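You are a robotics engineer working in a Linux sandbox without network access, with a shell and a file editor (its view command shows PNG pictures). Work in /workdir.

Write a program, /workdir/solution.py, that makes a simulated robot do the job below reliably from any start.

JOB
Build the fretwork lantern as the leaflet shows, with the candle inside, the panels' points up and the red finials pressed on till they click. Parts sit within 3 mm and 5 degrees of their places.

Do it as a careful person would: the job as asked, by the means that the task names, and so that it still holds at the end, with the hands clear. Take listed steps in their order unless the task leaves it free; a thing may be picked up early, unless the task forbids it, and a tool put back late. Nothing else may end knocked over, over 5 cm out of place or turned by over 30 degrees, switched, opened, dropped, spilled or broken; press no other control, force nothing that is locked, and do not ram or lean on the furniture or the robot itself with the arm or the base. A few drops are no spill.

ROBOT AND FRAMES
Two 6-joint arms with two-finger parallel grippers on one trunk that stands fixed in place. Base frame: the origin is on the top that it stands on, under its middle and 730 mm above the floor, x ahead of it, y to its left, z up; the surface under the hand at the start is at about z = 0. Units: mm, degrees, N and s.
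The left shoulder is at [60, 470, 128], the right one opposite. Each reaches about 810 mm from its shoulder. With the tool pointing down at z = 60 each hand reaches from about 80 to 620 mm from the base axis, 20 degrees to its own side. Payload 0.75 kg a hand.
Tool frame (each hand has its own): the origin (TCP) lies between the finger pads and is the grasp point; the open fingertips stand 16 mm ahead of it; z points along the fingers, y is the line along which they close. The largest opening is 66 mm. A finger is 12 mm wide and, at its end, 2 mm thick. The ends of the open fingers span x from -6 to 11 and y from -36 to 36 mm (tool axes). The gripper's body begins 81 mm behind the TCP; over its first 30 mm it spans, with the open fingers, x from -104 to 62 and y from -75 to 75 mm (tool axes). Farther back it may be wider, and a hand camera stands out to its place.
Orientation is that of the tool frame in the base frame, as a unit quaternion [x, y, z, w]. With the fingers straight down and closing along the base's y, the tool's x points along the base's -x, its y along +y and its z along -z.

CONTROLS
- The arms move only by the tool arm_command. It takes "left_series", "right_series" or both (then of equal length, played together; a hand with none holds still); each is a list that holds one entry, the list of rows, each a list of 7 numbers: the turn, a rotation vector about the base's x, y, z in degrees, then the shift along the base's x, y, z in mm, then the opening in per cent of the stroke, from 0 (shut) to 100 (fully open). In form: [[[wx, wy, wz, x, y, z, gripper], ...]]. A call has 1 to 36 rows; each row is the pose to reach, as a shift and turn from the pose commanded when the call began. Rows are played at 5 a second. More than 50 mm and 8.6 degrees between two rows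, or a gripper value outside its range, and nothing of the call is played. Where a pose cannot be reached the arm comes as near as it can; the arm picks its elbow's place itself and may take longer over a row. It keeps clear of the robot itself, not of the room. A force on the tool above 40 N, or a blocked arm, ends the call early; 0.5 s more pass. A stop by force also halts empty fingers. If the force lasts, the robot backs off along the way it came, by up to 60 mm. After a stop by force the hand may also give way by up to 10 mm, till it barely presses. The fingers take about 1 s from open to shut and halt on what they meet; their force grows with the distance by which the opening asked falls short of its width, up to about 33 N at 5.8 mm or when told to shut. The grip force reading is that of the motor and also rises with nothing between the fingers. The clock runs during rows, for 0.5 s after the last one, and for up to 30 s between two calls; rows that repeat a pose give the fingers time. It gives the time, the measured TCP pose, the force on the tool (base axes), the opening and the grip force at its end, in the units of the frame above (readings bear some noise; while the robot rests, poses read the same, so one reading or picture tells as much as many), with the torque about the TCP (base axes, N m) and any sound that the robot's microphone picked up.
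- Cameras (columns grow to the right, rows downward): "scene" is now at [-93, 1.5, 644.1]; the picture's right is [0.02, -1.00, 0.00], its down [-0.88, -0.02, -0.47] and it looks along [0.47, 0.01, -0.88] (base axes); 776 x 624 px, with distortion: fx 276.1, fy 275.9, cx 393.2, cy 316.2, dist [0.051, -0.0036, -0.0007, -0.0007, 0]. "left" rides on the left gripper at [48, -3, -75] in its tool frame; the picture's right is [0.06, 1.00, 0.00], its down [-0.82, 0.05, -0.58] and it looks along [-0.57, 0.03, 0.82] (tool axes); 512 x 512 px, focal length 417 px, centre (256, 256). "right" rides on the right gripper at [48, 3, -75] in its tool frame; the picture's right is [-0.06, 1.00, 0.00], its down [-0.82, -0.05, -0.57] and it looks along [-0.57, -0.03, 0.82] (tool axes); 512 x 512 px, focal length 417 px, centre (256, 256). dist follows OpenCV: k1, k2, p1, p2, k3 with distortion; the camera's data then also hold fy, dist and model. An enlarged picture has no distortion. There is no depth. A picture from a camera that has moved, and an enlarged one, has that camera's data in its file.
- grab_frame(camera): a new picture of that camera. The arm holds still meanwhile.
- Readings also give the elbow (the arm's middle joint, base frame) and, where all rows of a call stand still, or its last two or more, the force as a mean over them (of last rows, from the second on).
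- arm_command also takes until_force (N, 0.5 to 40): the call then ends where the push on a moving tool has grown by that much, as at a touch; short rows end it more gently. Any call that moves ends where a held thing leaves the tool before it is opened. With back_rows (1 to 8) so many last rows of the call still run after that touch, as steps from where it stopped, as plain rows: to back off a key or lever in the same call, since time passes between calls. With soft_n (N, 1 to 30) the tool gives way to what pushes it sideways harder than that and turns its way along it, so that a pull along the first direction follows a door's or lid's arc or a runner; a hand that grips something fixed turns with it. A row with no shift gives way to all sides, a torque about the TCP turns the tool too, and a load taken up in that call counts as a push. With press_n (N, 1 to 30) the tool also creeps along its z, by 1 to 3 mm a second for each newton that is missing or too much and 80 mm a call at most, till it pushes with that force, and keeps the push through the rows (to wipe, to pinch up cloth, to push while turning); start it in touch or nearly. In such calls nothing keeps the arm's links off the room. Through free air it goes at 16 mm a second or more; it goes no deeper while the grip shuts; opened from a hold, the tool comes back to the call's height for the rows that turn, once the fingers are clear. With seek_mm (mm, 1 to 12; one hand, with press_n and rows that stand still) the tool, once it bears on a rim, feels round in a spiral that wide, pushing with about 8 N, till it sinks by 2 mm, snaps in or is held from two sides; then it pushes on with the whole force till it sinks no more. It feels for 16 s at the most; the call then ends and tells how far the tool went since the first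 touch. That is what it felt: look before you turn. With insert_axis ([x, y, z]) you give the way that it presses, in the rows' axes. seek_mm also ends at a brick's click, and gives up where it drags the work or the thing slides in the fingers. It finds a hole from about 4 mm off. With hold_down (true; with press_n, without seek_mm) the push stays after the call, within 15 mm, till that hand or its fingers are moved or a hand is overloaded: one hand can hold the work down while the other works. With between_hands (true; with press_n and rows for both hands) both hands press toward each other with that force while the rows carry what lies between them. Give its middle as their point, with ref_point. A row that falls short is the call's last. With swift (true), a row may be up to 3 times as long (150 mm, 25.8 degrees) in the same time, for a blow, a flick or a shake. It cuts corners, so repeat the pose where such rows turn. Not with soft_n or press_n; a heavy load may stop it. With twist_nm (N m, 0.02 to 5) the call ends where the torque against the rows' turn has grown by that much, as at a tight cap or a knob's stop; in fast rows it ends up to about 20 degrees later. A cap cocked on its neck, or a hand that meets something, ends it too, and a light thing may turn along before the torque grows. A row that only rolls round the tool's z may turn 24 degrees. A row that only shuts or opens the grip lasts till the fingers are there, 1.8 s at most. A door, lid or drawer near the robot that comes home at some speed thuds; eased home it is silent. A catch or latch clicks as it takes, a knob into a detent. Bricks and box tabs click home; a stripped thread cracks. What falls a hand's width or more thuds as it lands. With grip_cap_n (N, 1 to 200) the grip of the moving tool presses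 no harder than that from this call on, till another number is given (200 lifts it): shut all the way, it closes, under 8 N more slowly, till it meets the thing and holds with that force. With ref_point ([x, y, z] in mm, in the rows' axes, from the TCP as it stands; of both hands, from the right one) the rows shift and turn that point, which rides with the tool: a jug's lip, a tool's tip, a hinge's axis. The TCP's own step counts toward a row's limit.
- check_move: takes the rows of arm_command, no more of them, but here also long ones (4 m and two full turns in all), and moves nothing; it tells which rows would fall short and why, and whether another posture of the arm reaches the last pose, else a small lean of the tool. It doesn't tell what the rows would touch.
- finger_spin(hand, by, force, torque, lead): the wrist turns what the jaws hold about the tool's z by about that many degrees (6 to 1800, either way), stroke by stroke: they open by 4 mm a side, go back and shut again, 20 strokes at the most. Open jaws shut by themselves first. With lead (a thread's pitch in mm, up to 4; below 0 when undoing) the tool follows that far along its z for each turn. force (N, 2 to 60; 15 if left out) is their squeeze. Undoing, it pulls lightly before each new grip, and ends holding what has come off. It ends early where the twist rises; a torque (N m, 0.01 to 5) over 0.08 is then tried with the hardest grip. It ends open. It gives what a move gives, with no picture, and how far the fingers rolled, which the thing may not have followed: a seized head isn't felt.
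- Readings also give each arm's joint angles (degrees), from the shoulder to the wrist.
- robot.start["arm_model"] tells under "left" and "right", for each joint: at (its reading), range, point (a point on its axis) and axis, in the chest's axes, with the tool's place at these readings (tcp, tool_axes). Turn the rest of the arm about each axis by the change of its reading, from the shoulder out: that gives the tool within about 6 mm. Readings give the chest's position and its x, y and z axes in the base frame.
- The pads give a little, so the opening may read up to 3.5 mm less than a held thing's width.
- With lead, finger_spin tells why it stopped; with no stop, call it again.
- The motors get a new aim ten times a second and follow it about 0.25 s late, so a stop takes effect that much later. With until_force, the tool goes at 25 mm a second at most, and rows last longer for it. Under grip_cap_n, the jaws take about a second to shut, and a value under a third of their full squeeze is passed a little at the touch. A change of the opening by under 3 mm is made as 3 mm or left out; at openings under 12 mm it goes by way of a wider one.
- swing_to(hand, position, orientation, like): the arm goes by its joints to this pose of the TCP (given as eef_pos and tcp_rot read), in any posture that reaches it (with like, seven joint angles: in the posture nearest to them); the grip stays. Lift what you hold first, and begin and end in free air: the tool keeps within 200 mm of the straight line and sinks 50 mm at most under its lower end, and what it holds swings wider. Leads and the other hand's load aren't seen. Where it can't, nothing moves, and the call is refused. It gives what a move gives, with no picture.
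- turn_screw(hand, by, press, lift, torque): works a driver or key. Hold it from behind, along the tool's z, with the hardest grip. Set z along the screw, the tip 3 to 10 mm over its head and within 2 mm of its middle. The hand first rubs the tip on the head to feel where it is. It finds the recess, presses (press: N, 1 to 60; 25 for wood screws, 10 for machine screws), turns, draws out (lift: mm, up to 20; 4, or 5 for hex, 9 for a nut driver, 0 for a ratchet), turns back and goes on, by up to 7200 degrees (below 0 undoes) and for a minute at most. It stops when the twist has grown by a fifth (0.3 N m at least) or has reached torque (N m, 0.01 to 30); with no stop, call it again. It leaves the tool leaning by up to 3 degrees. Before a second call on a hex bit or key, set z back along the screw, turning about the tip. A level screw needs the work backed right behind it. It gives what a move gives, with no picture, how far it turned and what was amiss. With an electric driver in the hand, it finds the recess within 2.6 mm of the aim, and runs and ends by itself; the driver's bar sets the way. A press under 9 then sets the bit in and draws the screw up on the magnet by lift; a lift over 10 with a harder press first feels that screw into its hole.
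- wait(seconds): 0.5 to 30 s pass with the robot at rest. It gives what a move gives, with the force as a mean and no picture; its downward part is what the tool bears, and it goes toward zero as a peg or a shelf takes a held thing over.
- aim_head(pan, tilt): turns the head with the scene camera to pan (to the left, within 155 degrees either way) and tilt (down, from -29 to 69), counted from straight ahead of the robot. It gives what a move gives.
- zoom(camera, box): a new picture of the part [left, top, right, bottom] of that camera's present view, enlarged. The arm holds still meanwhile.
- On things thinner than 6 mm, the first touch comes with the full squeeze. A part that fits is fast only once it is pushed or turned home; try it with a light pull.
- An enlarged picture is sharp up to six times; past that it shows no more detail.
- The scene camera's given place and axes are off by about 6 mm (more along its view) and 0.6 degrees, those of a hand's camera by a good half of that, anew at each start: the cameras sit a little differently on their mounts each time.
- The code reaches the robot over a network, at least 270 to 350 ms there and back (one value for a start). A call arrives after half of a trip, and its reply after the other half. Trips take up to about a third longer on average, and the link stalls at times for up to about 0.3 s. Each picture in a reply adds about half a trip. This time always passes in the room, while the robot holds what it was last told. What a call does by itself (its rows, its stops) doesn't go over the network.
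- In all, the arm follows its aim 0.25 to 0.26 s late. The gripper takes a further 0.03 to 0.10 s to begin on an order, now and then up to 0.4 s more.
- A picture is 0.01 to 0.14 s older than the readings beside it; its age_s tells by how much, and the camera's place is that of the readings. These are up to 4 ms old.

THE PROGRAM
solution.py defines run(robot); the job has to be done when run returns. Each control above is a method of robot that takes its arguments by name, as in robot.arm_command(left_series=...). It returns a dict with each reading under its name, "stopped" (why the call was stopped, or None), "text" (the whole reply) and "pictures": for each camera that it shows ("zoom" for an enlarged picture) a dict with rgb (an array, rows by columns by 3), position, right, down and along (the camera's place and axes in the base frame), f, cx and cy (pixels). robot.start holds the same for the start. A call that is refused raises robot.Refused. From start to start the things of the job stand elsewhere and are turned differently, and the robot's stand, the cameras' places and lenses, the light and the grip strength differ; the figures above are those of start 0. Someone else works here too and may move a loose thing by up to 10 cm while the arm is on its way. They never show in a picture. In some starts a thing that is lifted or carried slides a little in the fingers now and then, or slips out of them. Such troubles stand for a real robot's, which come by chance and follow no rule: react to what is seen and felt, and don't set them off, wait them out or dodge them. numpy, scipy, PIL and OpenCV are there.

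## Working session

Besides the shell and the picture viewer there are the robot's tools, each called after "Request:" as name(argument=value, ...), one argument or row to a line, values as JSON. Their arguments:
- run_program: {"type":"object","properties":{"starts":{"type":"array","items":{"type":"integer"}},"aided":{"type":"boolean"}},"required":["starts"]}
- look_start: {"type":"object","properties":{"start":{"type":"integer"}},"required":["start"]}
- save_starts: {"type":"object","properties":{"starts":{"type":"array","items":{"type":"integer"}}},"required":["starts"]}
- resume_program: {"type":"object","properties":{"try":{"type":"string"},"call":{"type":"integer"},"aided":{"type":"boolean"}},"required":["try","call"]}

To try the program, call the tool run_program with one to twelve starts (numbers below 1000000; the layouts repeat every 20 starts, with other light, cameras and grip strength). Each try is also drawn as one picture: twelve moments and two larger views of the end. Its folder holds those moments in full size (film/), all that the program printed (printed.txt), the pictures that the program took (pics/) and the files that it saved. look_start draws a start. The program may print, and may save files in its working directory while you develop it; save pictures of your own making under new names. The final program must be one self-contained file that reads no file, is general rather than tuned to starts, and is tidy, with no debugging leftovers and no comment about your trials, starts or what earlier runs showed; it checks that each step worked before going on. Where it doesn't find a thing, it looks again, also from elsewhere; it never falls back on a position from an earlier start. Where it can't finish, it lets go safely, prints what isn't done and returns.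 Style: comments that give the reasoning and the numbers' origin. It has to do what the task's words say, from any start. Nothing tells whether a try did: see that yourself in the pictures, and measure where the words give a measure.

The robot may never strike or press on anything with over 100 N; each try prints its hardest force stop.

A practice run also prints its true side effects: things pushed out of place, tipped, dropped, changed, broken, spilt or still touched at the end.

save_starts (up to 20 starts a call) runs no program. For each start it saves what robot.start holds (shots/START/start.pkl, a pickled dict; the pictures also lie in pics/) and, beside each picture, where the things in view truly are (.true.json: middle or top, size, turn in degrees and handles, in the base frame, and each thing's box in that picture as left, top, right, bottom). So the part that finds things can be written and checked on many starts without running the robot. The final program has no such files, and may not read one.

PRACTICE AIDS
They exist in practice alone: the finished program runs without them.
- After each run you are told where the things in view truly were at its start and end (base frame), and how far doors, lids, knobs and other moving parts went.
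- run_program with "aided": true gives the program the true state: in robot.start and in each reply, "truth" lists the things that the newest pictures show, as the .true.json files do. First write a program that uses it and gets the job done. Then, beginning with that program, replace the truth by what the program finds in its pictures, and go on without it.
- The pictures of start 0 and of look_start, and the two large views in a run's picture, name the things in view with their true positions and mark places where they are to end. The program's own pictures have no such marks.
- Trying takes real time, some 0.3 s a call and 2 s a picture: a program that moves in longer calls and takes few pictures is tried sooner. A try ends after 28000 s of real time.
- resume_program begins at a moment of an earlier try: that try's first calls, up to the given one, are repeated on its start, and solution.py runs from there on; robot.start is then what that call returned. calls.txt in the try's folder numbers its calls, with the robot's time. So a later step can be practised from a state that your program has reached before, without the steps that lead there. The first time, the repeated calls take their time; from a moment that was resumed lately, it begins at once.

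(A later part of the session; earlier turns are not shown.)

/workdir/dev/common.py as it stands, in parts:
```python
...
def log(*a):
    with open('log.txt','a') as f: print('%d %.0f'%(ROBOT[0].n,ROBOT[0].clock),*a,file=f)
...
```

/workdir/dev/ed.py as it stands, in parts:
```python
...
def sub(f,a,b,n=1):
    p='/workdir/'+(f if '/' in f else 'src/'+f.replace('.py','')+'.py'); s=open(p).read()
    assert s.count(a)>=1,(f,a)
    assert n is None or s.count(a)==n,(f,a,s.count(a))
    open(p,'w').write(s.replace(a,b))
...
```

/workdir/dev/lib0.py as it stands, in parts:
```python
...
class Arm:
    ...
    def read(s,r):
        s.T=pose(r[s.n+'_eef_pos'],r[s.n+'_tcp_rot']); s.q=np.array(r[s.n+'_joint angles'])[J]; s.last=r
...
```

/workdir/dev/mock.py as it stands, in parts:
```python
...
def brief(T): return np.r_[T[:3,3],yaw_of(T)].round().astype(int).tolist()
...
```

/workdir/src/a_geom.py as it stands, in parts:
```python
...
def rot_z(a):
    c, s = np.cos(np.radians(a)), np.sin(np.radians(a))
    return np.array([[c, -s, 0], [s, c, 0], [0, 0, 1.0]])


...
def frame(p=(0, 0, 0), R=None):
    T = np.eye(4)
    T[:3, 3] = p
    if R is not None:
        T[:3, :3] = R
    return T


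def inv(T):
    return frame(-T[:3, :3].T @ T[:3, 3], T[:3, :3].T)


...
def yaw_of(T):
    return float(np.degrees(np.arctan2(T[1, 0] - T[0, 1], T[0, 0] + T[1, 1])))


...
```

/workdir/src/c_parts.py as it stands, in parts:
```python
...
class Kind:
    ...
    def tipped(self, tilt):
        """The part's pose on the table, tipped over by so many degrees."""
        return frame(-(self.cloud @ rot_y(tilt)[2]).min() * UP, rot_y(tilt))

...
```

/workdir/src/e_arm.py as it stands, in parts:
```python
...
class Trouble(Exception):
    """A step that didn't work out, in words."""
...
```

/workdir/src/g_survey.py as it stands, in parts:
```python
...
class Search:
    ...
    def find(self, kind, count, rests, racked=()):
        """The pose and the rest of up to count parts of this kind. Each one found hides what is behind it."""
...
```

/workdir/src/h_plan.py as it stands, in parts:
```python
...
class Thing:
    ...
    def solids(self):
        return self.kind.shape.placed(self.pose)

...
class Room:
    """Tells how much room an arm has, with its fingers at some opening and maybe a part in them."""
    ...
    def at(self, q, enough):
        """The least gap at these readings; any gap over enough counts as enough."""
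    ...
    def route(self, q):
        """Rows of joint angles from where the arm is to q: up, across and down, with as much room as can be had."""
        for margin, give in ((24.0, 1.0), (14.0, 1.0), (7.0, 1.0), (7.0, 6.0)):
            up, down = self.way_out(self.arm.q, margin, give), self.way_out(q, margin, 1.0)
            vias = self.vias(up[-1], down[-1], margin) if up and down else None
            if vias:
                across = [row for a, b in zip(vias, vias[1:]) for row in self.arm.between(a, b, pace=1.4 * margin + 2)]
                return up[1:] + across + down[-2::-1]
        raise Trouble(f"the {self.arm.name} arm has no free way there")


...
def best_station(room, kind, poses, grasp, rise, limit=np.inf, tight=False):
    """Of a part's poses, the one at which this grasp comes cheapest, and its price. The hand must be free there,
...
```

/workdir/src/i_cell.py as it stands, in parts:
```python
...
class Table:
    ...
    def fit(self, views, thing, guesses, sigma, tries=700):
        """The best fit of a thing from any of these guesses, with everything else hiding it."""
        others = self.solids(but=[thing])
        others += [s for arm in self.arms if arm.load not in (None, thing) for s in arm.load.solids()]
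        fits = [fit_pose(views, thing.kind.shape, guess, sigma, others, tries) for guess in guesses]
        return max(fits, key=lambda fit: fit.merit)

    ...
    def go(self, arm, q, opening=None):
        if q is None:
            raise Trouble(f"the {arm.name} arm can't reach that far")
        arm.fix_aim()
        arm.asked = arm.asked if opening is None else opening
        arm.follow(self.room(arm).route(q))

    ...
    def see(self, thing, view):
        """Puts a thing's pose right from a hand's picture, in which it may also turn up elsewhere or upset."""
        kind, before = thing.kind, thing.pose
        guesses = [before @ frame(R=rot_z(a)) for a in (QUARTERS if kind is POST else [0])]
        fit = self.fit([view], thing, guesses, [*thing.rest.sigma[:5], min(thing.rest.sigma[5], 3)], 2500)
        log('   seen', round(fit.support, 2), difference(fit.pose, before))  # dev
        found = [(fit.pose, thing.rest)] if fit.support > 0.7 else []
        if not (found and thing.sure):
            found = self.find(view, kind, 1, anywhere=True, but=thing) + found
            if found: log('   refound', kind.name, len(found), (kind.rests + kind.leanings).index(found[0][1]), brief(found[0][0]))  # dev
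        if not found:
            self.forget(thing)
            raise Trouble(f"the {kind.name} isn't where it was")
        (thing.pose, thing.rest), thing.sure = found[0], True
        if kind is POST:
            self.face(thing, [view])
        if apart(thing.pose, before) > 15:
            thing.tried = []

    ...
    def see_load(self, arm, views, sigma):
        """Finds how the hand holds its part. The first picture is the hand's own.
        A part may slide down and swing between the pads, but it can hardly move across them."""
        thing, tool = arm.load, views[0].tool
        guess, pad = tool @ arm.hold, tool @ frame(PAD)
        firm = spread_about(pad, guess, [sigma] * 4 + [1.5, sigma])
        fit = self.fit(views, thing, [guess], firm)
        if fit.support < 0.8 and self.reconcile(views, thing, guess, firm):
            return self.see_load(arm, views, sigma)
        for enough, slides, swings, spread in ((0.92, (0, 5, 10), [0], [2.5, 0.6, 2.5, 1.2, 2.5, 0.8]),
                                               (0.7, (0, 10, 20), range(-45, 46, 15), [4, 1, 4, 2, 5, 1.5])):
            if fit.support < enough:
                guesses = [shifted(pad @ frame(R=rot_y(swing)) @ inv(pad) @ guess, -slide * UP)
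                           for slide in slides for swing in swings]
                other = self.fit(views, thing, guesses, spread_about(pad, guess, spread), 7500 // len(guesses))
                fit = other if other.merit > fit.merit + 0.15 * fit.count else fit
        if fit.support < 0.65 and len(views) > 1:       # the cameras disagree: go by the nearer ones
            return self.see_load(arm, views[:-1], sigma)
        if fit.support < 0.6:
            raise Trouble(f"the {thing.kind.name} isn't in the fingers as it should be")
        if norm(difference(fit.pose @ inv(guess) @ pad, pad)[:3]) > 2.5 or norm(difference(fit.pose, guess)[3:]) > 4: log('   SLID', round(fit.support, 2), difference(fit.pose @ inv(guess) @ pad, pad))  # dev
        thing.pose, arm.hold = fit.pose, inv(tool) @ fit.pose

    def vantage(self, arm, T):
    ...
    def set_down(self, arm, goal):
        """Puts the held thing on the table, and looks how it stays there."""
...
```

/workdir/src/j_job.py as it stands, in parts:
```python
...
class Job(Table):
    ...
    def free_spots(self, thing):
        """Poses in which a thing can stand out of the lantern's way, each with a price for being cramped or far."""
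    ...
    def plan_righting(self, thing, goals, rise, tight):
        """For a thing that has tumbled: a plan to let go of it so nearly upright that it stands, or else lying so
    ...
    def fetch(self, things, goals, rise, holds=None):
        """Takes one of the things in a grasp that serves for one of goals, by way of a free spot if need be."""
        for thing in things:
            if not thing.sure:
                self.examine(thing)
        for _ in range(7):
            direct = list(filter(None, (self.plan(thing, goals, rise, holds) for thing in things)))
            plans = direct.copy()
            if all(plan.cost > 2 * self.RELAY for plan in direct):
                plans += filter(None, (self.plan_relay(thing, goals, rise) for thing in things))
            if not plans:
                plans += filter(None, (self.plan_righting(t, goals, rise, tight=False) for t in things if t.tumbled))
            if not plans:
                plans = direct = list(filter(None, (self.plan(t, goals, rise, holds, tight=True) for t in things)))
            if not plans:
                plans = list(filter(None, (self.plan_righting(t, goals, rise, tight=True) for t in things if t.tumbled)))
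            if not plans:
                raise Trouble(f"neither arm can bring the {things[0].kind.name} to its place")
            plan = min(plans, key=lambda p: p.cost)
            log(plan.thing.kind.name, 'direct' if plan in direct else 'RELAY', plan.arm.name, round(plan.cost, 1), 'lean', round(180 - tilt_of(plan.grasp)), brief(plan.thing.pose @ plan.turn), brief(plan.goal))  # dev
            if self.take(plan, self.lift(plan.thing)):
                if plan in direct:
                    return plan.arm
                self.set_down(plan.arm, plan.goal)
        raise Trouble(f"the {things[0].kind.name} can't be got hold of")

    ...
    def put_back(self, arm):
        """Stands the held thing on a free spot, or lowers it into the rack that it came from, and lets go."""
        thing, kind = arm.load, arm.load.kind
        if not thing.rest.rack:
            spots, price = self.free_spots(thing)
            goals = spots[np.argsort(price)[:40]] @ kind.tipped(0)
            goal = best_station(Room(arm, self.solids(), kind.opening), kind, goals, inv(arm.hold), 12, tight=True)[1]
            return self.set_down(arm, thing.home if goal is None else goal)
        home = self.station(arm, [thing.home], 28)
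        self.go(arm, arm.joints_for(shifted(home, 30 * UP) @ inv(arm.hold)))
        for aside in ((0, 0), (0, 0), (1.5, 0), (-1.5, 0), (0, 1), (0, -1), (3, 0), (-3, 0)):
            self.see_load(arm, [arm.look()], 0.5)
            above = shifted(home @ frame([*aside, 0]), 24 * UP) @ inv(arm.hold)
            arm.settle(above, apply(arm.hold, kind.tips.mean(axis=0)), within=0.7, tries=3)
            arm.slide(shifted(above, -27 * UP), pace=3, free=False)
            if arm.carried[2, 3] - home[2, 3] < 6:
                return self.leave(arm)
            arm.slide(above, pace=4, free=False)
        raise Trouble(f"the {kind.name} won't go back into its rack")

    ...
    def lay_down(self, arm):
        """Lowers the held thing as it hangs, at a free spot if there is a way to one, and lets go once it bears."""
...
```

View /workdir/runs/060_start2004/film.png

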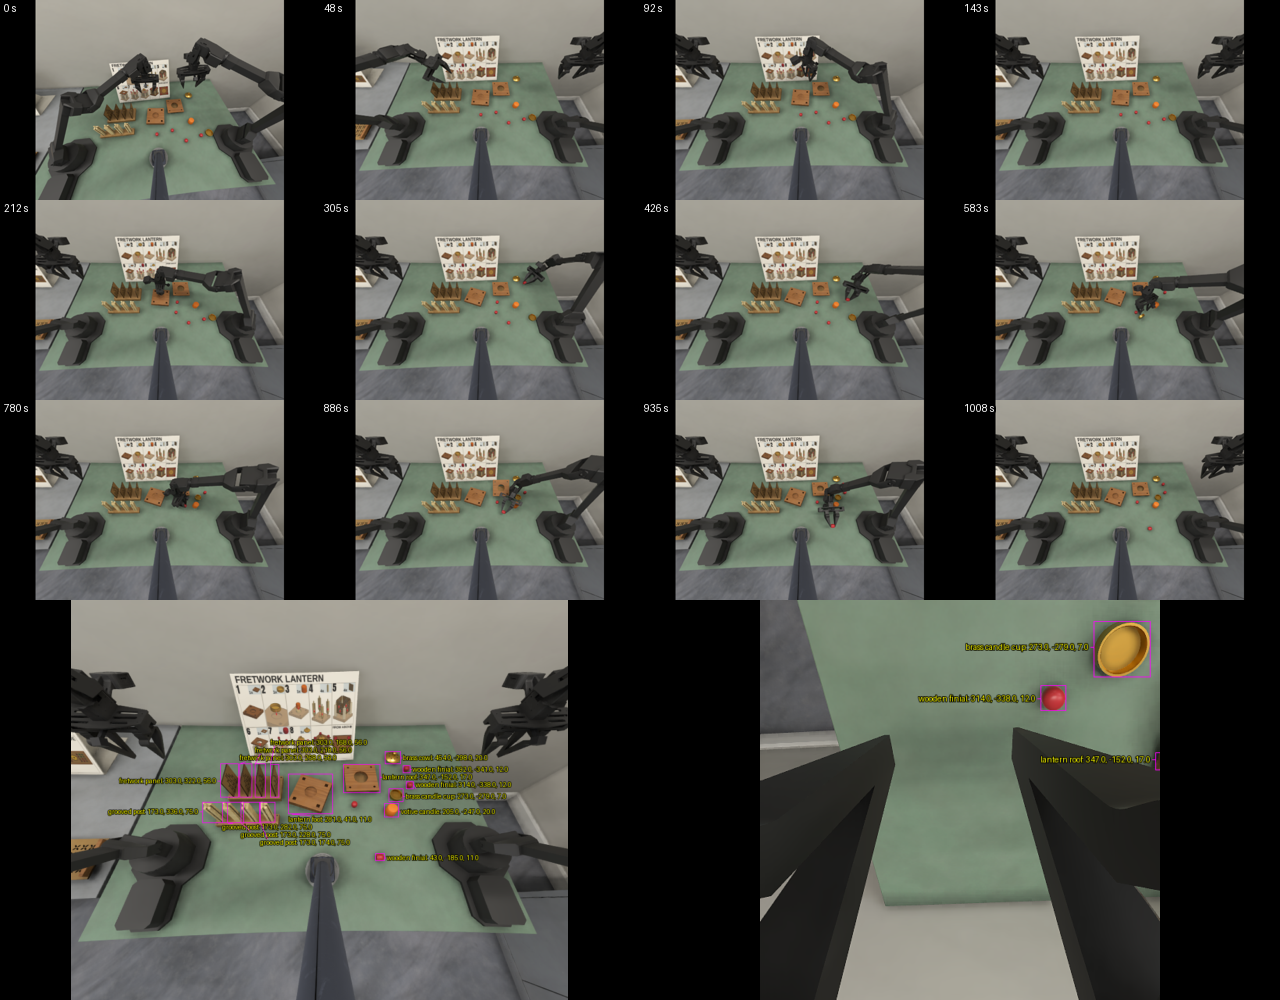

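```bash
cd /workdir && sed -n 1,45p runs/060_start2005/log.txt | cut -c1-200; cat src/c_parts.py; cat dev/ed.py
```

```text
13 13    found post 0 [210.3, 286.2, 19.7, 0.4, 0.2, 0.2]
13 13    found post 0 [210.7, 125.3, 19.7, 0.3, 0.1, 0.2]
13 13    found post 0 [210.6, 232.7, 19.7, 0.4, -0.3, 90.3]
13 13    found post 0 [211.7, 179.5, 19.8, 0.9, 0.1, -90.0]
13 13    found panel 0 [336.5, 268.8, 2.6, -3.0, 1.6, 0.7]
13 13    found panel 0 [327.5, 166.9, 5.2, 0.8, 4.6, 1.0]
13 13    found panel 0 [326.6, 118.1, 5.0, 1.1, 4.1, 0.8]
13 13    found panel 0 [333.6, 218.3, 4.8, 1.9, 2.1, 0.7]
13 13    found foot 0 [96.8, 210.4, -2.8, 0.1, 0.5, 43.6]
13 13    found roof 0 [387.8, -202.3, 5.0, 0.2, 0.9, 0.2]
13 13    found cowl 0 [80.5, -241.1, -1.3, 0.3, 0.6, -0.0]
13 13    found cup 0 [228.8, -233.7, -0.9, 0.8, 1.7, -0.0]
13 13    found candle 0 [371.8, -34.6, -0.9, 0.0, -0.1, -0.0]
13 13    found finial 0 [330.7, -344.5, -0.7, -1.0, -0.9, 0.0]
13 13    found finial 0 [311.1, 65.1, -0.4, 0.6, -0.9, -0.0]
13 13    found finial 0 [287.1, -394.7, -0.6, -0.9, -0.8, -0.0]
13 13    found finial 0 [243.7, 39.4, -0.3, -0.2, -0.7, -0.0]
52 140 calibrated [107.7, 210.2, 0.1, -0.0, 0.0, 44.4] [-10.56   0.75  -4.2    0.15   0.76  -0.67] [8, 9] [-0.29  0.18 -0.16 -1.46  1.32  2.24  2.02 -1.64 -5.    0.38 -0.12 -0.01 -0.94  0.11 -0.21] [ 
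52 140 checkpoint find_foot0
59 140    found post 0 [222.1, 289.2, 20.0, -0.0, -0.2, 0.9]
59 140    found post 0 [223.0, 235.1, 20.0, -0.2, -0.2, 91.0]
59 140    found post 0 [224.7, 127.1, 20.0, 0.0, -0.3, 0.7]
59 140    found post 0 [224.1, 181.3, 20.0, 0.4, -0.3, -89.3]
59 140    found panel 0 [351.7, 224.2, 4.6, 2.1, 0.4, 1.0]
59 140    found panel 0 [351.8, 274.6, 4.0, -2.8, 0.3, 0.9]
59 140    found panel 0 [352.9, 174.4, 4.2, 2.1, 0.3, 0.9]
59 140    found panel 0 [353.8, 124.5, 4.1, 2.2, 0.4, 0.9]
59 140    found roof 0 [404.8, -200.3, 12.0, -0.1, -0.1, 0.8]
59 140    found cowl 0 [97.6, -243.7, -0.3, -0.0, -0.2, 0.0]
59 140    found cup 0 [247.9, -235.3, -0.2, 0.1, 0.6, 0.0]
59 140    found candle 0 [390.8, -32.5, -0.2, -0.1, -0.2, -0.0]
59 140    found finial 0 [327.9, 67.6, -0.3, 0.2, -0.6, -0.0]
59 140    found finial 0 [353.6, -347.2, -0.4, -0.6, -0.6, -0.0]
59 140    found finial 0 [309.8, -398.4, -0.5, -0.7, -0.6, -0.0]
59 140    found finial 0 [259.7, 41.0, -0.3, -0.1, -0.6, -0.0]
59 140 site [300.0, 20.0, 0.0, 0.0, 0.0, 70.0] [inf, 14.1, 23.8] foot [107.7, 210.2, 0.1, -0.0, 0.0, 44.4]
59 140 checkpoint find_kit0
59 140 finial ASIDE right 5.1 lean 10 [327.9, 67.6, -0.3, -0.2, -0.7, 75.0] [230.0, -140.0, 0.0, 0.0, 0.0, 60.0]
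61 167    seen 0.99 [-0.52 -0.32  1.11  0.21  0.38 -0.  ]
63 172       settle [ 3.07 -0.74  0.67] [ 0.17 -0.09 -0.19] [-0.3  -0.02 -0.06  0.02 -0.11 -0.12]
64 174       settle [ 0.13 -1.87 -2.49] [-0.34 -0.05  0.11] [-0.03 -0.05  0.53 -0.18 -0.21 -0.12]
65 176       settle [-0.58 -1.31 -1.21] [-0.24  0.12  0.1 ] [-0.01 -0.08  0.35  0.02 -0.01 -0.12]
66 178       settle [0.5  0.74 2.35] [ 0.09 -0.04  0.11] [-0.02  0.05 -0.53  0.02  0.39 -0.12]
70 184    hold [ 1.29  0.19  1.53  0.33 -0.37  0.05] 21.8
76 198    seen 0.99 [ 0.86 -0.79 -0.54 -0.73 -0.12 -0.  ]


# ----------------------------------------------------------------------------
# The kit's parts, measured in close-up pictures. Each part's origin is the middle of the
# face that it stands on; a post's is the middle of its shoulder, above the tenon.
# ----------------------------------------------------------------------------
PITCH = 46.0            # from the lantern's axis to a post's, along each side
FOOT_TOP = 22.0
RECESS_RADIUS, RECESS_DEPTH = 23.45, 4.8
TENON, POST_BODY, PIN = 16.0, 105.0, 21.0
PANEL_HALF, PANEL_HEIGHT = 40.5, 104.0
ROOF_THICK, ROOF_HOLE = 10.0, 26.9
FINIAL_HEIGHT = 24.0
CORNERS = square(PITCH)


def make_foot():
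    s = Shape()
    s.outline(square(63.55), FOOT_TOP - 0.45, step=6, weight=0.5)
    s.outline(square(63.7), 0.45, step=8, weight=0.3)
    for corner in CORNERS:
        s.outline(square(6.05, corner)[::-1], FOOT_TOP, step=2, kind=Shape.RIM)
    s.circle(RECESS_RADIUS, FOOT_TOP, step=4, weight=0.7)
    s.add_solid(box((-63.5, 63.5), (-63.5, 63.5), (0.5, FOOT_TOP - 0.5)))
    return s


def make_post():
    """The grooves, 5 mm wide and deep, are in the faces towards -x and -y."""
    s = Shape()
    h, w, floor = 9.88, 2.5, -5.0       # the rounded corners show 0.1 mm inside the 20 mm square
    section = [(h, h), (-h, h), (-h, w), (floor, w), (floor, -w), (-h, -w), (-h, -h),
               (-w, -h), (-w, floor), (w, floor), (w, -h), (h, -h)]
    for z in (0.2, POST_BODY - 0.2):
        s.outline(section, z, step=1.5)
    for x, y in section:
        if max(abs(x), abs(y)) == h:
            s.line((x, y, 0), (x, y, POST_BODY), step=5)
    s.outline(square(6), -TENON, step=2)
    for x, y in square(6):
        s.line((x, y, -TENON), (x, y, 0))
    s.lathe([(3.5, POST_BODY - 1), (3.5, POST_BODY + PIN - 2), (2.0, POST_BODY + PIN)], creases=[2], step=1.5)
    for x, y in (((floor, h), (floor, h)), ((-h, h), (w, h)), ((w, h), (-h, h)), ((-h, -w), (-h, -w))):
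        s.add_solid(box(x, y, (0.2, POST_BODY - 0.2)))
    s.add_solid(box((-6, 6), (-6, 6), (-TENON, 0.2)))
    return s


def make_panel():
    s = Shape()
    rim = [(PANEL_HALF * i, 2 * j) for i, j in square(1)]
    for z in (0, PANEL_HEIGHT):
        for a, b in zip(rim, rim[1:] + rim[:1]):        # seen from above, only the short edges tell where it ends
            s.line((*a, z), (*b, z), step=3 if a[1] == b[1] else 0.5)
    for x, y in rim:
        s.line((x, y, 0), (x, y, PANEL_HEIGHT), step=4)
    s.add_solid(box((-PANEL_HALF, PANEL_HALF), (-2, 2), (0, PANEL_HEIGHT)))
    return s


def make_roof():
    s = Shape()
    s.outline(square(61.9), ROOF_THICK - 0.45, step=6, weight=0.5)
    s.outline(square(61.9), 0.45, step=8, weight=0.3)
    for corner in CORNERS:
        s.circle(4.0, ROOF_THICK, corner, step=1.5, kind=Shape.RIM)
    s.circle(ROOF_HOLE, ROOF_THICK, step=4)
    s.add_solid(box((-61.85, 61.85), (-61.85, 61.85), (0.5, ROOF_THICK - 0.5)))
    return s


def make_cup():
    s = Shape()
    s.lathe([(22.0, 0), (22.85, 1), (22.85, 14)], creases=[0, 2])
    s.circle(20.8, 14, step=2)
    return s


def make_candle():
    s = Shape()
    s.lathe([(17.4, 0), (18.85, 2), (18.85, 34.2), (16.5, 38)], creases=[0, 3])
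    return s


def make_finial():
    """Its glossy underside mirrors what it stands on."""
    s = Shape()
    s.lathe([(8.7, 0), (8.7, 3), (10.5, 4.7), (11, 6.8), (11, 16.3), (9.6, 20.8), (5.3, FINIAL_HEIGHT)],
            creases=[0], step=1.0, faint=(4.7, 6.8))
    return s


def make_cowl():
    s = Shape()
    s.lathe([(24.7, 0), (25.8, 2), (25.8, 7)], creases=[0], step=3)
    s.lathe([(30.95, 7), (30.95, 9), (24.3, 15.7), (16.9, 19.3), (7.5, 22)], creases=[1], step=3)
    s.lathe([(7.5, 20), (7.5, 36), (4, 39)], creases=[1, 2], step=1.5)
    return s


class Rest:
    """A way for a part to stand or lie: its pose, the yaws worth trying, how far off its height and its tilt may be,
    and the piece of rack round it, if any."""

    def __init__(self, R, z, yaws, height=0.8, tilt=1.0, rack=None):
        self.pose, self.yaws, self.rack = frame([0, 0, z], R), list(yaws), rack
        turn = 0.5 * (self.yaws[1] - self.yaws[0]) if len(self.yaws) > 1 else 0.1
        self.sigma = [4.0, 4.0, height, tilt, tilt, turn]


class Kind:
    """What is known of one sort of part.

    tone is its colour against the table's: the logarithms of red to green, of blue to green, and of red.
    core are points spread through its body. rests begin with the one that the kit is laid out in.
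    turns are the turns about its axis that leave it the same.
    holds are the ways to take it, and it is width wide between the fingers; waist is the height at which
    it can be pinched from any side.
    seats are its places in the foot's frame. Its tips come to them first, entry before it is home,
    and the fingers let go of it proud above them.
    """

    def __init__(self, name, shape, tone, core, rests, turns, holds, width, seats, entry,
                 tips=((0, 0, 0),), proud=0.0, waist=None):
        self.name, self.shape, self.tone, self.core = name, shape, np.float32(tone), np.array(core)
        self.rests, self.turns, self.holds, self.width, self.waist = rests, list(turns), holds, width, waist
        self.seats, self.entry, self.tips, self.proud = seats, entry, np.array(tips, float), proud
        self.count, self.round = len(seats), len(self.turns) > 4
        self.opening = width + 14.0         # the fingers pass 7 mm from it on either side
        self.cloud = np.vstack([solid.surface(7.0) for solid, _ in shape.solids])
        self.radius = lengths(self.cloud[:, :2]).max()
        self.standing = next((rest for rest in rests if np.allclose(rest.pose, frame())), None)
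        # A part that has fallen may also lean on something.
        if self.round:
            self.leanings = [Rest(T[:3, :3], T[2, 3] + 2, range(0, 360, 45), 4.0, 12.0)
                             for T in map(self.tipped, range(30, 180, 30))]
        else:
            self.leanings = [Rest(rest.pose[:3, :3], rest.pose[2, 3] + 8, rest.yaws, 8.0, 8.0)
                             for rest in rests if not rest.rack]

    def tipped(self, tilt):
        """The part's pose on the table, tipped over by so many degrees."""
        return frame(-(self.cloud @ rot_y(tilt)[2]).min() * UP, rot_y(tilt))

    def rights_itself(self, tilt):
        """Whether the part falls back on its base when it is let go of at this tilt, with 3 mm to spare."""
        points, middle = self.cloud @ rot_y(tilt).T, rot_y(tilt) @ self.core.mean(axis=0)
        return tilt == 0 or points[points[:, 2].argmin(), 0] > middle[0] + 3


FLAT, ON_SIDE, ON_HEAD = np.eye(3), rot_y(90), rot_y(180)
QUARTERS, TWELFTHS, ALL_ROUND = range(0, 360, 90), range(0, 360, 30), range(0, 360, 15)
LEANS = (0, 10, -10, 20, -20, 30, -30, 38, -38, 45, -45, 51, 56)    # beyond these the hand meets the table
EAVES = FOOT_TOP + POST_BODY
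PLATE = np.vstack([ring(34, 0, n=8), [(*c, 0) for c in square(55) + [(56, 0), (0, 56), (-56, 0), (0, -56)]]])


def four(*place):
    return [frame(R=rot_z(a)) @ frame(place) for a in QUARTERS]


def reaching(point, bearings=(0,), leans=LEANS, price=0.0):
    """Holds in which the fingertips reach to a point of the part, with the hand's camera at these bearings.
    They reach as far down as they can, since a part may slide in the fingers."""
    return [(point, bearing, lean, price + (lean / 22) ** 2) for lean in leans for bearing in bearings]


# The foot and the roof are wider than the fingers open, so they are pinched between their edge and their hole.
FOOT = Kind("foot", make_foot(), (0.46, -0.28, 0.3), PLATE + 20 * UP,
            rests=[Rest(FLAT, 0, range(0, 90, 10), height=2.5)], turns=QUARTERS,
            holds=reaching((0, (64 + RECESS_RADIUS) / 2, FOOT_TOP - 4.0), (0, 180), LEANS[:7] + (15, -15)),
            width=64 - RECESS_RADIUS, seats=[frame()], entry=0.0)
CUP = Kind("cup", make_cup(), (0.42, -0.76, 0.1), np.vstack([ring(17, 7, n=8), ring(7, 4, n=4)]),
           rests=[Rest(FLAT, 0, [0]), Rest(ON_SIDE, 23, TWELFTHS), Rest(ON_HEAD, 14, [0])], turns=ALL_ROUND,
           holds=reaching((0, 0, 6.0)), width=46.0, waist=7.0,
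           seats=[frame([0, 0, FOOT_TOP - RECESS_DEPTH])], entry=RECESS_DEPTH, proud=1.5)
CANDLE = Kind("candle", make_candle(), (0.58, -0.6, 0.6), np.vstack([ring(13, z, n=6) for z in (6, 32)]),
              rests=[Rest(FLAT, 0, [0]), Rest(ON_SIDE, 19, TWELFTHS), Rest(ON_HEAD, 39, [0], 2.0, 4.0)],
              turns=ALL_ROUND, holds=reaching((0, 0, 17.0)), width=38.0, waist=19.0,
              seats=[frame([0, 0, FOOT_TOP - RECESS_DEPTH + 3])], entry=11.0)
POST = Kind("post", make_post(), (0.23, -0.17, 0.38),
            [(x, y, z) for z in (5, 35, 70, 100) for x, y in square(6.5)] + [(0, 0, 115)],
            rests=[Rest(FLAT, 20, TWELFTHS, rack=box((-27, 27), (-27, 27), (-20, -0.5)))]
            + [Rest(ON_SIDE @ rot_z(a), 10, range(0, 360, 15)) for a in QUARTERS]
            + [Rest(FLAT, TENON, TWELFTHS)],
            turns=[0], holds=reaching((0, 0, 76.0), QUARTERS), width=20.0, waist=70.0,
            seats=four(PITCH, PITCH, FOOT_TOP), entry=TENON, tips=[(0, 0, -TENON)])
# A panel stands in its rack with the point of its fretwork up. Its holds are those that fit between two posts.
PANEL = Kind("panel", make_panel(), (0.4, -0.29, -0.4), [(x, 0, z) for x in (-35, 0, 35) for z in (25, 50, 75, 99)],
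             rests=[Rest(FLAT, 4, range(0, 180, 12), 1.5, 2.0, rack=box((-51, 51), (-28, 28), (-4, 16))),
                    Rest(rot_x(90), 2, range(0, 360, 12))], turns=(0, 180),
             holds=reaching((-15, 0, 72.0), leans=(0, -10, -20)) + reaching((-15, 0, 60.0), leans=[-10], price=0.1)
             + reaching((-15, 0, 82.0), leans=(-20, -30, -38), price=0.5)
             + reaching((-4, 0, 72.0), leans=[10], price=0.5),
             width=4.0, seats=four(0, PITCH, FOOT_TOP), entry=POST_BODY, tips=[(-PANEL_HALF, 0, 0), (PANEL_HALF, 0, 0)])
ROOF = Kind("roof", make_roof(), (0.46, -0.28, 0.3), PLATE + 8 * UP,
            rests=[Rest(FLAT, 12, range(0, 90, 10), 3.0, 2.0, rack=box((-50, 50), (-50, 50), (-12, -7))),
                   Rest(FLAT, 0, range(0, 90, 10), 4.0, 4.0)], turns=QUARTERS,
            holds=[hold for z, price in ((-3.0, 0), (1.5, 2))
                   for hold in reaching((0, (62 + ROOF_HOLE) / 2, z), (0, 180), LEANS[:7], price)],
            width=62 - ROOF_HOLE, seats=[frame([0, 0, EAVES])], entry=PIN, tips=[(*c, 0) for c in CORNERS])
FINIAL = Kind("finial", make_finial(), (1.2, 0.17, 0.35), np.vstack([ring(6, z, n=4) for z in (6, 17)]),
              rests=[Rest(FLAT, 0, [0]), Rest(ON_SIDE, 11, TWELFTHS), Rest(ON_HEAD, 24, [0])], turns=ALL_ROUND,
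              holds=reaching((0, 0, 2.5)), width=22.0, waist=11.0,
              seats=four(PITCH, PITCH, EAVES + ROOF_THICK), entry=PIN - ROOF_THICK, proud=1.8)
COWL = Kind("cowl", make_cowl(), (0.35, -0.62, 0.1), np.vstack([ring(24, 10, n=8), ring(13, 17, n=4), [(0, 0, 30)]]),
            rests=[Rest(FLAT, 0, [0]), Rest(rot_y(131), 29.5, TWELFTHS, 1.5, 3.0)],      # upset, on knob and rim
            turns=ALL_ROUND, holds=reaching((0, 0, 22.0)), width=15.0, waist=32.0,
            seats=[frame([0, 0, EAVES + ROOF_THICK - 7])], entry=7.0)
KIT = (FOOT, CUP, CANDLE, POST, PANEL, ROOF, FINIAL, COWL)      # in the leaflet's order
import re
def sub(f,a,b,n=1):
    p='/workdir/'+(f if '/' in f else 'src/'+f.replace('.py','')+'.py'); s=open(p).read()
    assert s.count(a)>=1,(f,a)
    assert n is None or s.count(a)==n,(f,a,s.count(a))
    open(p,'w').write(s.replace(a,b))
def swap(f,name,text):
    """replace the def called name (with its body) by text"""
    p='/workdir/'+(f if '/' in f else 'src/'+f.replace('.py','')+'.py'); L=open(p).read().split('\n')
    i=[k for k,l in enumerate(L) if re.match(r'\s*def %s\('%name,l)]; assert len(i)==1,(name,i); i=i[0]
    ind=len(L[i])-len(L[i].lstrip()); j=i+1
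    while j<len(L) and (not L[j].strip() or len(L[j])-len(L[j].lstrip())>ind): j+=1
    while not L[j-1].strip(): j-=1
    if not text.strip():
        while j<len(L) and not L[j].strip(): j+=1
    open(p,'w').write('\n'.join(L[:i]+(text.strip('\n').split('\n') if text.strip() else [])+L[j:]))
```

```bash
cd /workdir && grep -n "foot" runs/060_start2005/log.txt | head -12 | cut -c1-220; grep -n -m3 TROUBLE runs/060_start2005/log.txt | cut -c1-200; cat src/d_fit.py | sed -n 1,186p | grep -n "merit\|support" ; cat src/a_geom.py | grep -n "def " 
```

```text
9:13 13    found foot 0 [96.8, 210.4, -2.8, 0.1, 0.5, 43.6]
19:52 140 checkpoint find_foot0
36:59 140 site [300.0, 20.0, 0.0, 0.0, 0.0, 70.0] [inf, 14.1, 23.8] foot [107.7, 210.2, 0.1, -0.0, 0.0, 44.4]
54:93 241 foot direct left 1.5 lean 20 [107.7, 210.2, 0.1, -0.0, 0.0, 44.4] [300.0, 20.0, 0.0, 0.0, 0.0, 160.0]
65:135 418 TROUBLE no foot is to be seen
70:162 556 TROUBLE no foot is to be seen
73:189 699 TROUBLE no foot is to be seen
76:216 844 TROUBLE no foot is to be seen
79:244 991 TROUBLE no foot is to be seen
82:272 1128 TROUBLE no foot is to be seen
85:299 1271 TROUBLE no foot is to be seen
88:326 1401 TROUBLE no foot is to be seen
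60:103 271 TROUBLE the left arm was stopped: stopped in row 19 (left hand): the held thing left the tool; the commanded pose is now the measured one
65:135 418 TROUBLE no foot is to be seen
70:162 556 TROUBLE no foot is to be seen
120:    def __init__(self, pose, covariance, support, count):
121:        self.pose, self.covariance, self.support, self.count = pose, covariance, support, count
128:    def merit(self):
130:        return self.count * (3 * self.support - 2)
25:def rot_x(a):
30:def rot_y(a):
35:def rot_z(a):
40:def from_rotvec(v):
44:def to_rotvec(R):
48:def frame(p=(0, 0, 0), R=None):
56:def inv(T):
60:def apply(T, points):
64:def shifted(T, d):
70:def nudged(T, d):
75:def difference(A, B):
80:def spread_about(pivot, T, sigma):
88:def norm(v):
92:def lengths(v):
96:def unit(v):
100:def wrap(a, period=360.0):
104:def yaw_of(T):
108:def tilt_of(T):
112:def upright(T):
117:def apart(A, B):
122:def pointing(yaw, lean=0.0, roll=0.0):
```

```bash
cd /workdir && cp -r src dev/src_ctx15a && cat > /tmp/e1.py <<'E'
exec(open('/workdir/dev/ed.py').read())
sub('h_plan','''with as much room as can be had."""
        for margin, give in''','''with as much room as can be had."""
        if self.at(q, 0.0) < -5:        # more than a tight plan counts on: a part has moved in the fingers, say
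            raise Trouble(f"the {self.arm.name} hand has no room where it is to go")
        for margin, give in''')
sub('i_cell','''        thing.pose, arm.hold = fit.pose, inv(tool) @ fit.pose
''','''        # A round part's turn about its own axis can't be seen, and stays as it was.
        thing.pose = fit.pose @ frame(R=rot_z(yaw_of(inv(fit.pose) @ guess) if thing.kind.round else 0))
        arm.hold = inv(tool) @ thing.pose
''')
sub('i_cell','''        if not (found and thing.sure):
            found = self.find(view, kind, 1, anywhere=True, but=thing) + found
            if found: log('   refound', kind.name, len(found), (kind.rests + kind.leanings).index(found[0][1]), brief(found[0][0]))  # dev
''','''        for pose, rest in [] if found and thing.sure else self.find(view, kind, 1, anywhere=True, but=thing):
            other = self.fit([view], thing, [pose], [1.0] * 6, 2500)
            if not found or other.merit > fit.merit - 0.05 * fit.count:
                found = [(pose, rest)]
            log('   refound', kind.name, round(fit.merit), round(other.merit), fit.count, other.count, (kind.rests + kind.leanings).index(rest), brief(pose))  # dev
''')
sub('j_job','''        """Stands the held thing on a free spot, or lowers it into the rack that it came from, and lets go."""
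        thing, kind = arm.load, arm.load.kind
        if not thing.rest.rack:
            spots, price = self.free_spots(thing)
            goals = spots[np.argsort(price)[:40]] @ kind.tipped(0)
            goal = best_station(Room(arm, self.solids(), kind.opening), kind, goals, inv(arm.hold), 12, tight=True)[1]
            return self.set_down(arm, thing.home if goal is None else goal)
''','''        """Stands the held thing on a free spot, or puts it back as and where it was taken from, and lets go."""
        thing, kind = arm.load, arm.load.kind
        if not thing.rest.rack:
            spots, price = self.free_spots(thing)
            room = Room(arm, self.solids(), kind.opening)
            for goals in (spots[np.argsort(price)[:40]] @ kind.tipped(0), [thing.home]):
                goal = best_station(room, kind, goals, inv(arm.hold), 12, tight=True)[1]
                if goal is not None:
                    return self.set_down(arm, goal)
            return self.lay_down(arm)
''')
sub('j_job','''            if not plans:
                plans = list(filter(None, (self.plan_righting(t, goals, rise, tight=True) for t in things if t.tumbled)))
''','''            if not plans:
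                plans = list(filter(None, (self.plan_righting(t, goals, rise, tight=True) for t in tumbled)))
''')
sub('j_job','''plans += filter(None, (self.plan_righting(t, goals, rise, tight=False) for t in things if t.tumbled))''','''plans += filter(None, (self.plan_righting(t, goals, rise, tight=False) for t in tumbled))''')
sub('j_job','''            plans = direct.copy()
''','''            plans, tumbled = direct.copy(), [thing for thing in things if thing.tumbled]
''')
E
python3 /tmp/e1.py && sed -n 100,112p src/a_geom.py && sed -n 115,186p src/d_fit.py && sed -n 75,172p src/g_survey.py
```

```text
def wrap(a, period=360.0):
    return (a + period / 2) % period - period / 2


def yaw_of(T):
    return float(np.degrees(np.arctan2(T[1, 0] - T[0, 1], T[0, 0] + T[1, 1])))


def tilt_of(T):
    return float(np.degrees(np.arccos(np.clip(T[2, 2], -1, 1))))


def upright(T):


class Fit:
    """A fitted pose, its covariance, and the share of the visible edges that were found in the picture."""

    def __init__(self, pose, covariance, support, count):
        self.pose, self.covariance, self.support, self.count = pose, covariance, support, count

    @property
    def sigma(self):
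        return np.sqrt(np.diag(self.covariance))

    @property
    def merit(self):
        """For choosing among fits: edges found count for it, and edges missed count double against it."""
        return self.count * (3 * self.support - 2)


def fit_pose(views, shape, guess, sigma, others=(), tries=1500):
    """The pose near guess at which the shape's edges lie on the pictures' edges.

    sigma says how far off the guess may be: six standard deviations (shift, turn) or a covariance.
    Many poses drawn from that spread are scored first, since a part's edges run close beside
    one another and a plain descent would settle on the wrong one.
    """
    prior = np.diag(np.square(sigma, dtype=float)) if np.ndim(sigma) == 1 else np.array(sigma)
    stiffness, root = np.linalg.inv(prior), np.linalg.cholesky(prior)
    rng = np.random.default_rng(0)
    T, result = guess, Fit(guess, prior, 0.0, 0)
    for share, draws in ((1.0, tries), (0.35, tries // 3), (0.08, 0), (0.02, 0)):
        found = [m for m in (Matches(v, shape, T, others, share * root) for v in views) if m.count]
        if sum(m.count for m in found) < 6:
            return Fit(guess, prior, 0.0, 0)
        J, offset, strength, doubt, scale, rows = (
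            np.concatenate([getattr(m, k) for m in found])
            for k in ("jacobian", "offset", "strength", "doubt", "scale", "rows"))
        weight = rows[:, 7]
        sharp = np.hypot(0.55, 0.1 * scale)         # pixels: blur, and 0.1 mm for the model
        moved = difference(T, guess)

        def agreement(d, width):
            miss = offset - (d @ J.T)[..., None]
            return strength * np.exp(-0.5 * (miss / width[:, None]) ** 2)

        def score(d, width):
            far = np.einsum("...i,ij,...j", d + moved, stiffness, d + moved)
            return agreement(d, width).max(axis=-1) @ weight - 0.004 * weight.sum() * far

        def descend(d, widths):
            for width in widths:
                agree = agreement(d, width)
                total = agree.sum(axis=1)
                target = (agree * offset).sum(axis=1) / (total + 1e-9)
                # Neighbouring samples share their errors, so about three count as one.
                w = weight * total / (total + 0.3) / width ** 2 / 3
                H = J.T @ (J * w[:, None]) + stiffness
                d = np.linalg.solve(H, J.T @ (w * target) - stiffness @ moved)
            return d, H

        starts = np.zeros((1, 6))
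        if draws:
            drawn = (rng.standard_normal((draws, 6)) @ (share * root).T).astype(np.float32)
            marks = np.concatenate([score(part, np.hypot(sharp, 0.25 * doubt))
                                    for part in np.array_split(drawn, 1 + draws // 200)])
            starts = np.vstack([starts, drawn[np.argsort(-marks)[:10]]])
        widths = [np.hypot(sharp, k * doubt) for k in (0.25, 0.25, 0.15, 0.1, 0.05, 0, 0, 0)]
        d, H = max((descend(d, widths) for d in starts), key=lambda r: score(r[0], sharp))
        T = nudged(T, d)
        hits = (np.abs(offset - (J @ d)[:, None]) < 2 * sharp[:, None]) & (strength > 0.25)
        result = Fit(T, np.linalg.inv(H), float(hits.any(axis=1) @ weight / weight.sum()), len(weight))
    return result

                cv2.fillConvexPoly(self.open, cv2.convexHull(np.round(self.view.project(corners)).astype(np.int32)), 0)

    def likeness(self, kind):
        spread = np.float32([0.08, 0.1, 0.45]) + np.float32([0.12, 0.12, 0]) * np.abs(kind.tone)
        likeness = np.exp(-0.5 * (((self.tone - kind.tone) / spread) ** 2).sum(axis=2))
        if kind in (CUP, COWL):         # brass may mirror the lamp
            likeness[self.view.smooth[..., :2].min(axis=2) > 240] = 0.6
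        return likeness

    def proposals(self, kind, rest, likeness, count):
        """Poses for count parts, resting as rest, at which the points of the core show the part's colour."""
        core = apply(rest.pose, kind.core)
        middle = core.mean(axis=0) * (1, 1, 0)
        grid = self.ground[self.ground[:, 2] == 0] if rest.rack else self.ground
        near = cv2.dilate((likeness > 0.4).astype(np.uint8), np.ones((7, 7)))
        grid = grid[np.mean([sample(near, self.view.project(grid + p - middle)) for p in core], axis=0) > 0.15]
        if not len(grid):
            return
        marks = np.array([sample(likeness, self.view.project(grid[:, None] + (core - middle) @ rot_z(yaw).T)).mean(1)
                          for yaw in rest.yaws])
        for _ in range((count + 1) * (2 + len(rest.yaws))):
            k, i = np.unravel_index(marks.argmax(), marks.shape)
            if marks[k, i] < 0.3:
                return
            yield frame(grid[i], rot_z(rest.yaws[k])) @ shifted(rest.pose, -middle)
            marks[k, lengths(grid - grid[i]) < 18] = 0

    def refine(self, kind, rest, guess):
        rack = [(rest.rack, guess)] if rest.rack else []
        return fit_pose([self.view], kind.shape, guess, rest.sigma, self.solids + rack, tries=500)

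    def is_free(self, kind, T):
        core = apply(T, kind.core)
        return all((solid.distance(apply(inv(P), core)) < 0).mean() < 0.15 for solid, P in self.solids)

    def leans(self, kind, T):
        """Whether there is anything for the part to lean on."""
        cloud = apply(T, kind.cloud)
        return any(solid.distance(apply(inv(P), cloud)).min() < 6 for solid, P in self.solids + self.floors)

    def along_rack(self, racked, count):
        """Up to count more panels in the slots, about 52 mm apart, beside those at the poses racked.
        A panel that the camera sees edge-on shows too little colour to be proposed."""
        rest, found = PANEL.rests[0], []
        while len(found) < count:
            known = racked + [pose for pose, _ in found]
            slots = [upright(T) @ frame([0, step, rest.pose[2, 3] - T[2, 3]]) for T in known for step in (-52, 52)]
            fits = [self.refine(PANEL, rest, T) for T in slots if all(apart(T, other) > 25 for other in known)]
            fit = max(fits, key=lambda fit: fit.merit, default=None)
            if fit is None or fit.support < 0.75:
                break
            found.append((fit.pose, rest))
            self.explain(PANEL.shape.placed(fit.pose))
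        return found

    def find(self, kind, count, rests, racked=()):
        """The pose and the rest of up to count parts of this kind. Each one found hides what is behind it."""
        likeness, found = self.likeness(kind), []
        for least in (0.85, 0.7):
            if kind is PANEL:
                found += self.along_rack([*racked, *(pose for pose, rest in found if rest.rack)], count - len(found))
            if len(found) == count:
                break
            unexplained = np.where(self.open, likeness, np.float32(0.25))
            fits = [(self.refine(kind, rest, guess), rest)
                    for rest in rests for guess in self.proposals(kind, rest, unexplained, count)]
            # A leaning pose is so free that it always fits a little better.
            fits = [(fit, rest) for fit, rest in fits if rest in kind.rests or self.leans(kind, fit.pose)]
            fits.sort(key=lambda pair: -pair[0].merit * (1.0 if pair[1] in kind.rests else 0.85))
            for fit, rest in fits:
                uv = self.view.project(apply(fit.pose, kind.core))
                shown = sample(self.open, uv) > 0
                if (len(found) < count and fit.support > least and shown.mean() > 0.35
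                        and sample(likeness, uv[shown]).mean() > 0.3 and self.is_free(kind, fit.pose)):
                    found.append((fit.pose, rest))
                    self.explain(kind.shape.placed(fit.pose))
        return found


def find_leaflet(view):
    """The leaflet is the one large white thing on the table: a card 430 wide that leans back from its lower edge."""
    white = ((view.smooth / table_colour(view)).min(axis=2) > 1.22).astype(np.uint8)
    for how, size in ((cv2.MORPH_OPEN, 4), (cv2.MORPH_CLOSE, 25)):      # specks go, and the print is filled in
        white = cv2.morphologyEx(white, how, np.ones((size, size)))
    _, labels, stats, middles = cv2.connectedComponentsWithStats(white)
    on_table = np.abs(view.on_level(middles[1:], 0.0)[:, 1]) < TABLE_Y[1]
    if not on_table.any() or stats[1:, cv2.CC_STAT_AREA][on_table].max() < 8000:
        return []
    chosen = 1 + np.argmax(stats[1:, cv2.CC_STAT_AREA] * on_table)
    hull = view.on_level(cv2.convexHull(cv2.findNonZero((labels == chosen).astype(np.uint8)))[:, 0], 0.0)
    hull = cv2.approxPolyDP(hull[:, None, :2].astype(np.float32), 6.0, True)[:, 0]
    a, b = min(((a, b) for a, b in zip(hull, np.roll(hull, 1, axis=0)) if norm(a - b) > 0.4 * lengths(hull - a).max()),
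               key=lambda side: norm(side[0] + side[1]))
    along = unit(a - b) * np.sign(a[1] - b[1])
    T = frame([*a, 0], rot_z(np.degrees(np.arctan2(-along[0], along[1]))))
    reach = (hull[hull[:, 0] < max(a[0], b[0]) + 40] - a) @ along
    ends = (reach.min() - 8, reach.max() + 8)
    return [(Solid([(x, y, z) for x, z in ((-8, 0), (110, 285), (280, 0)) for y in ends]), T)]
```

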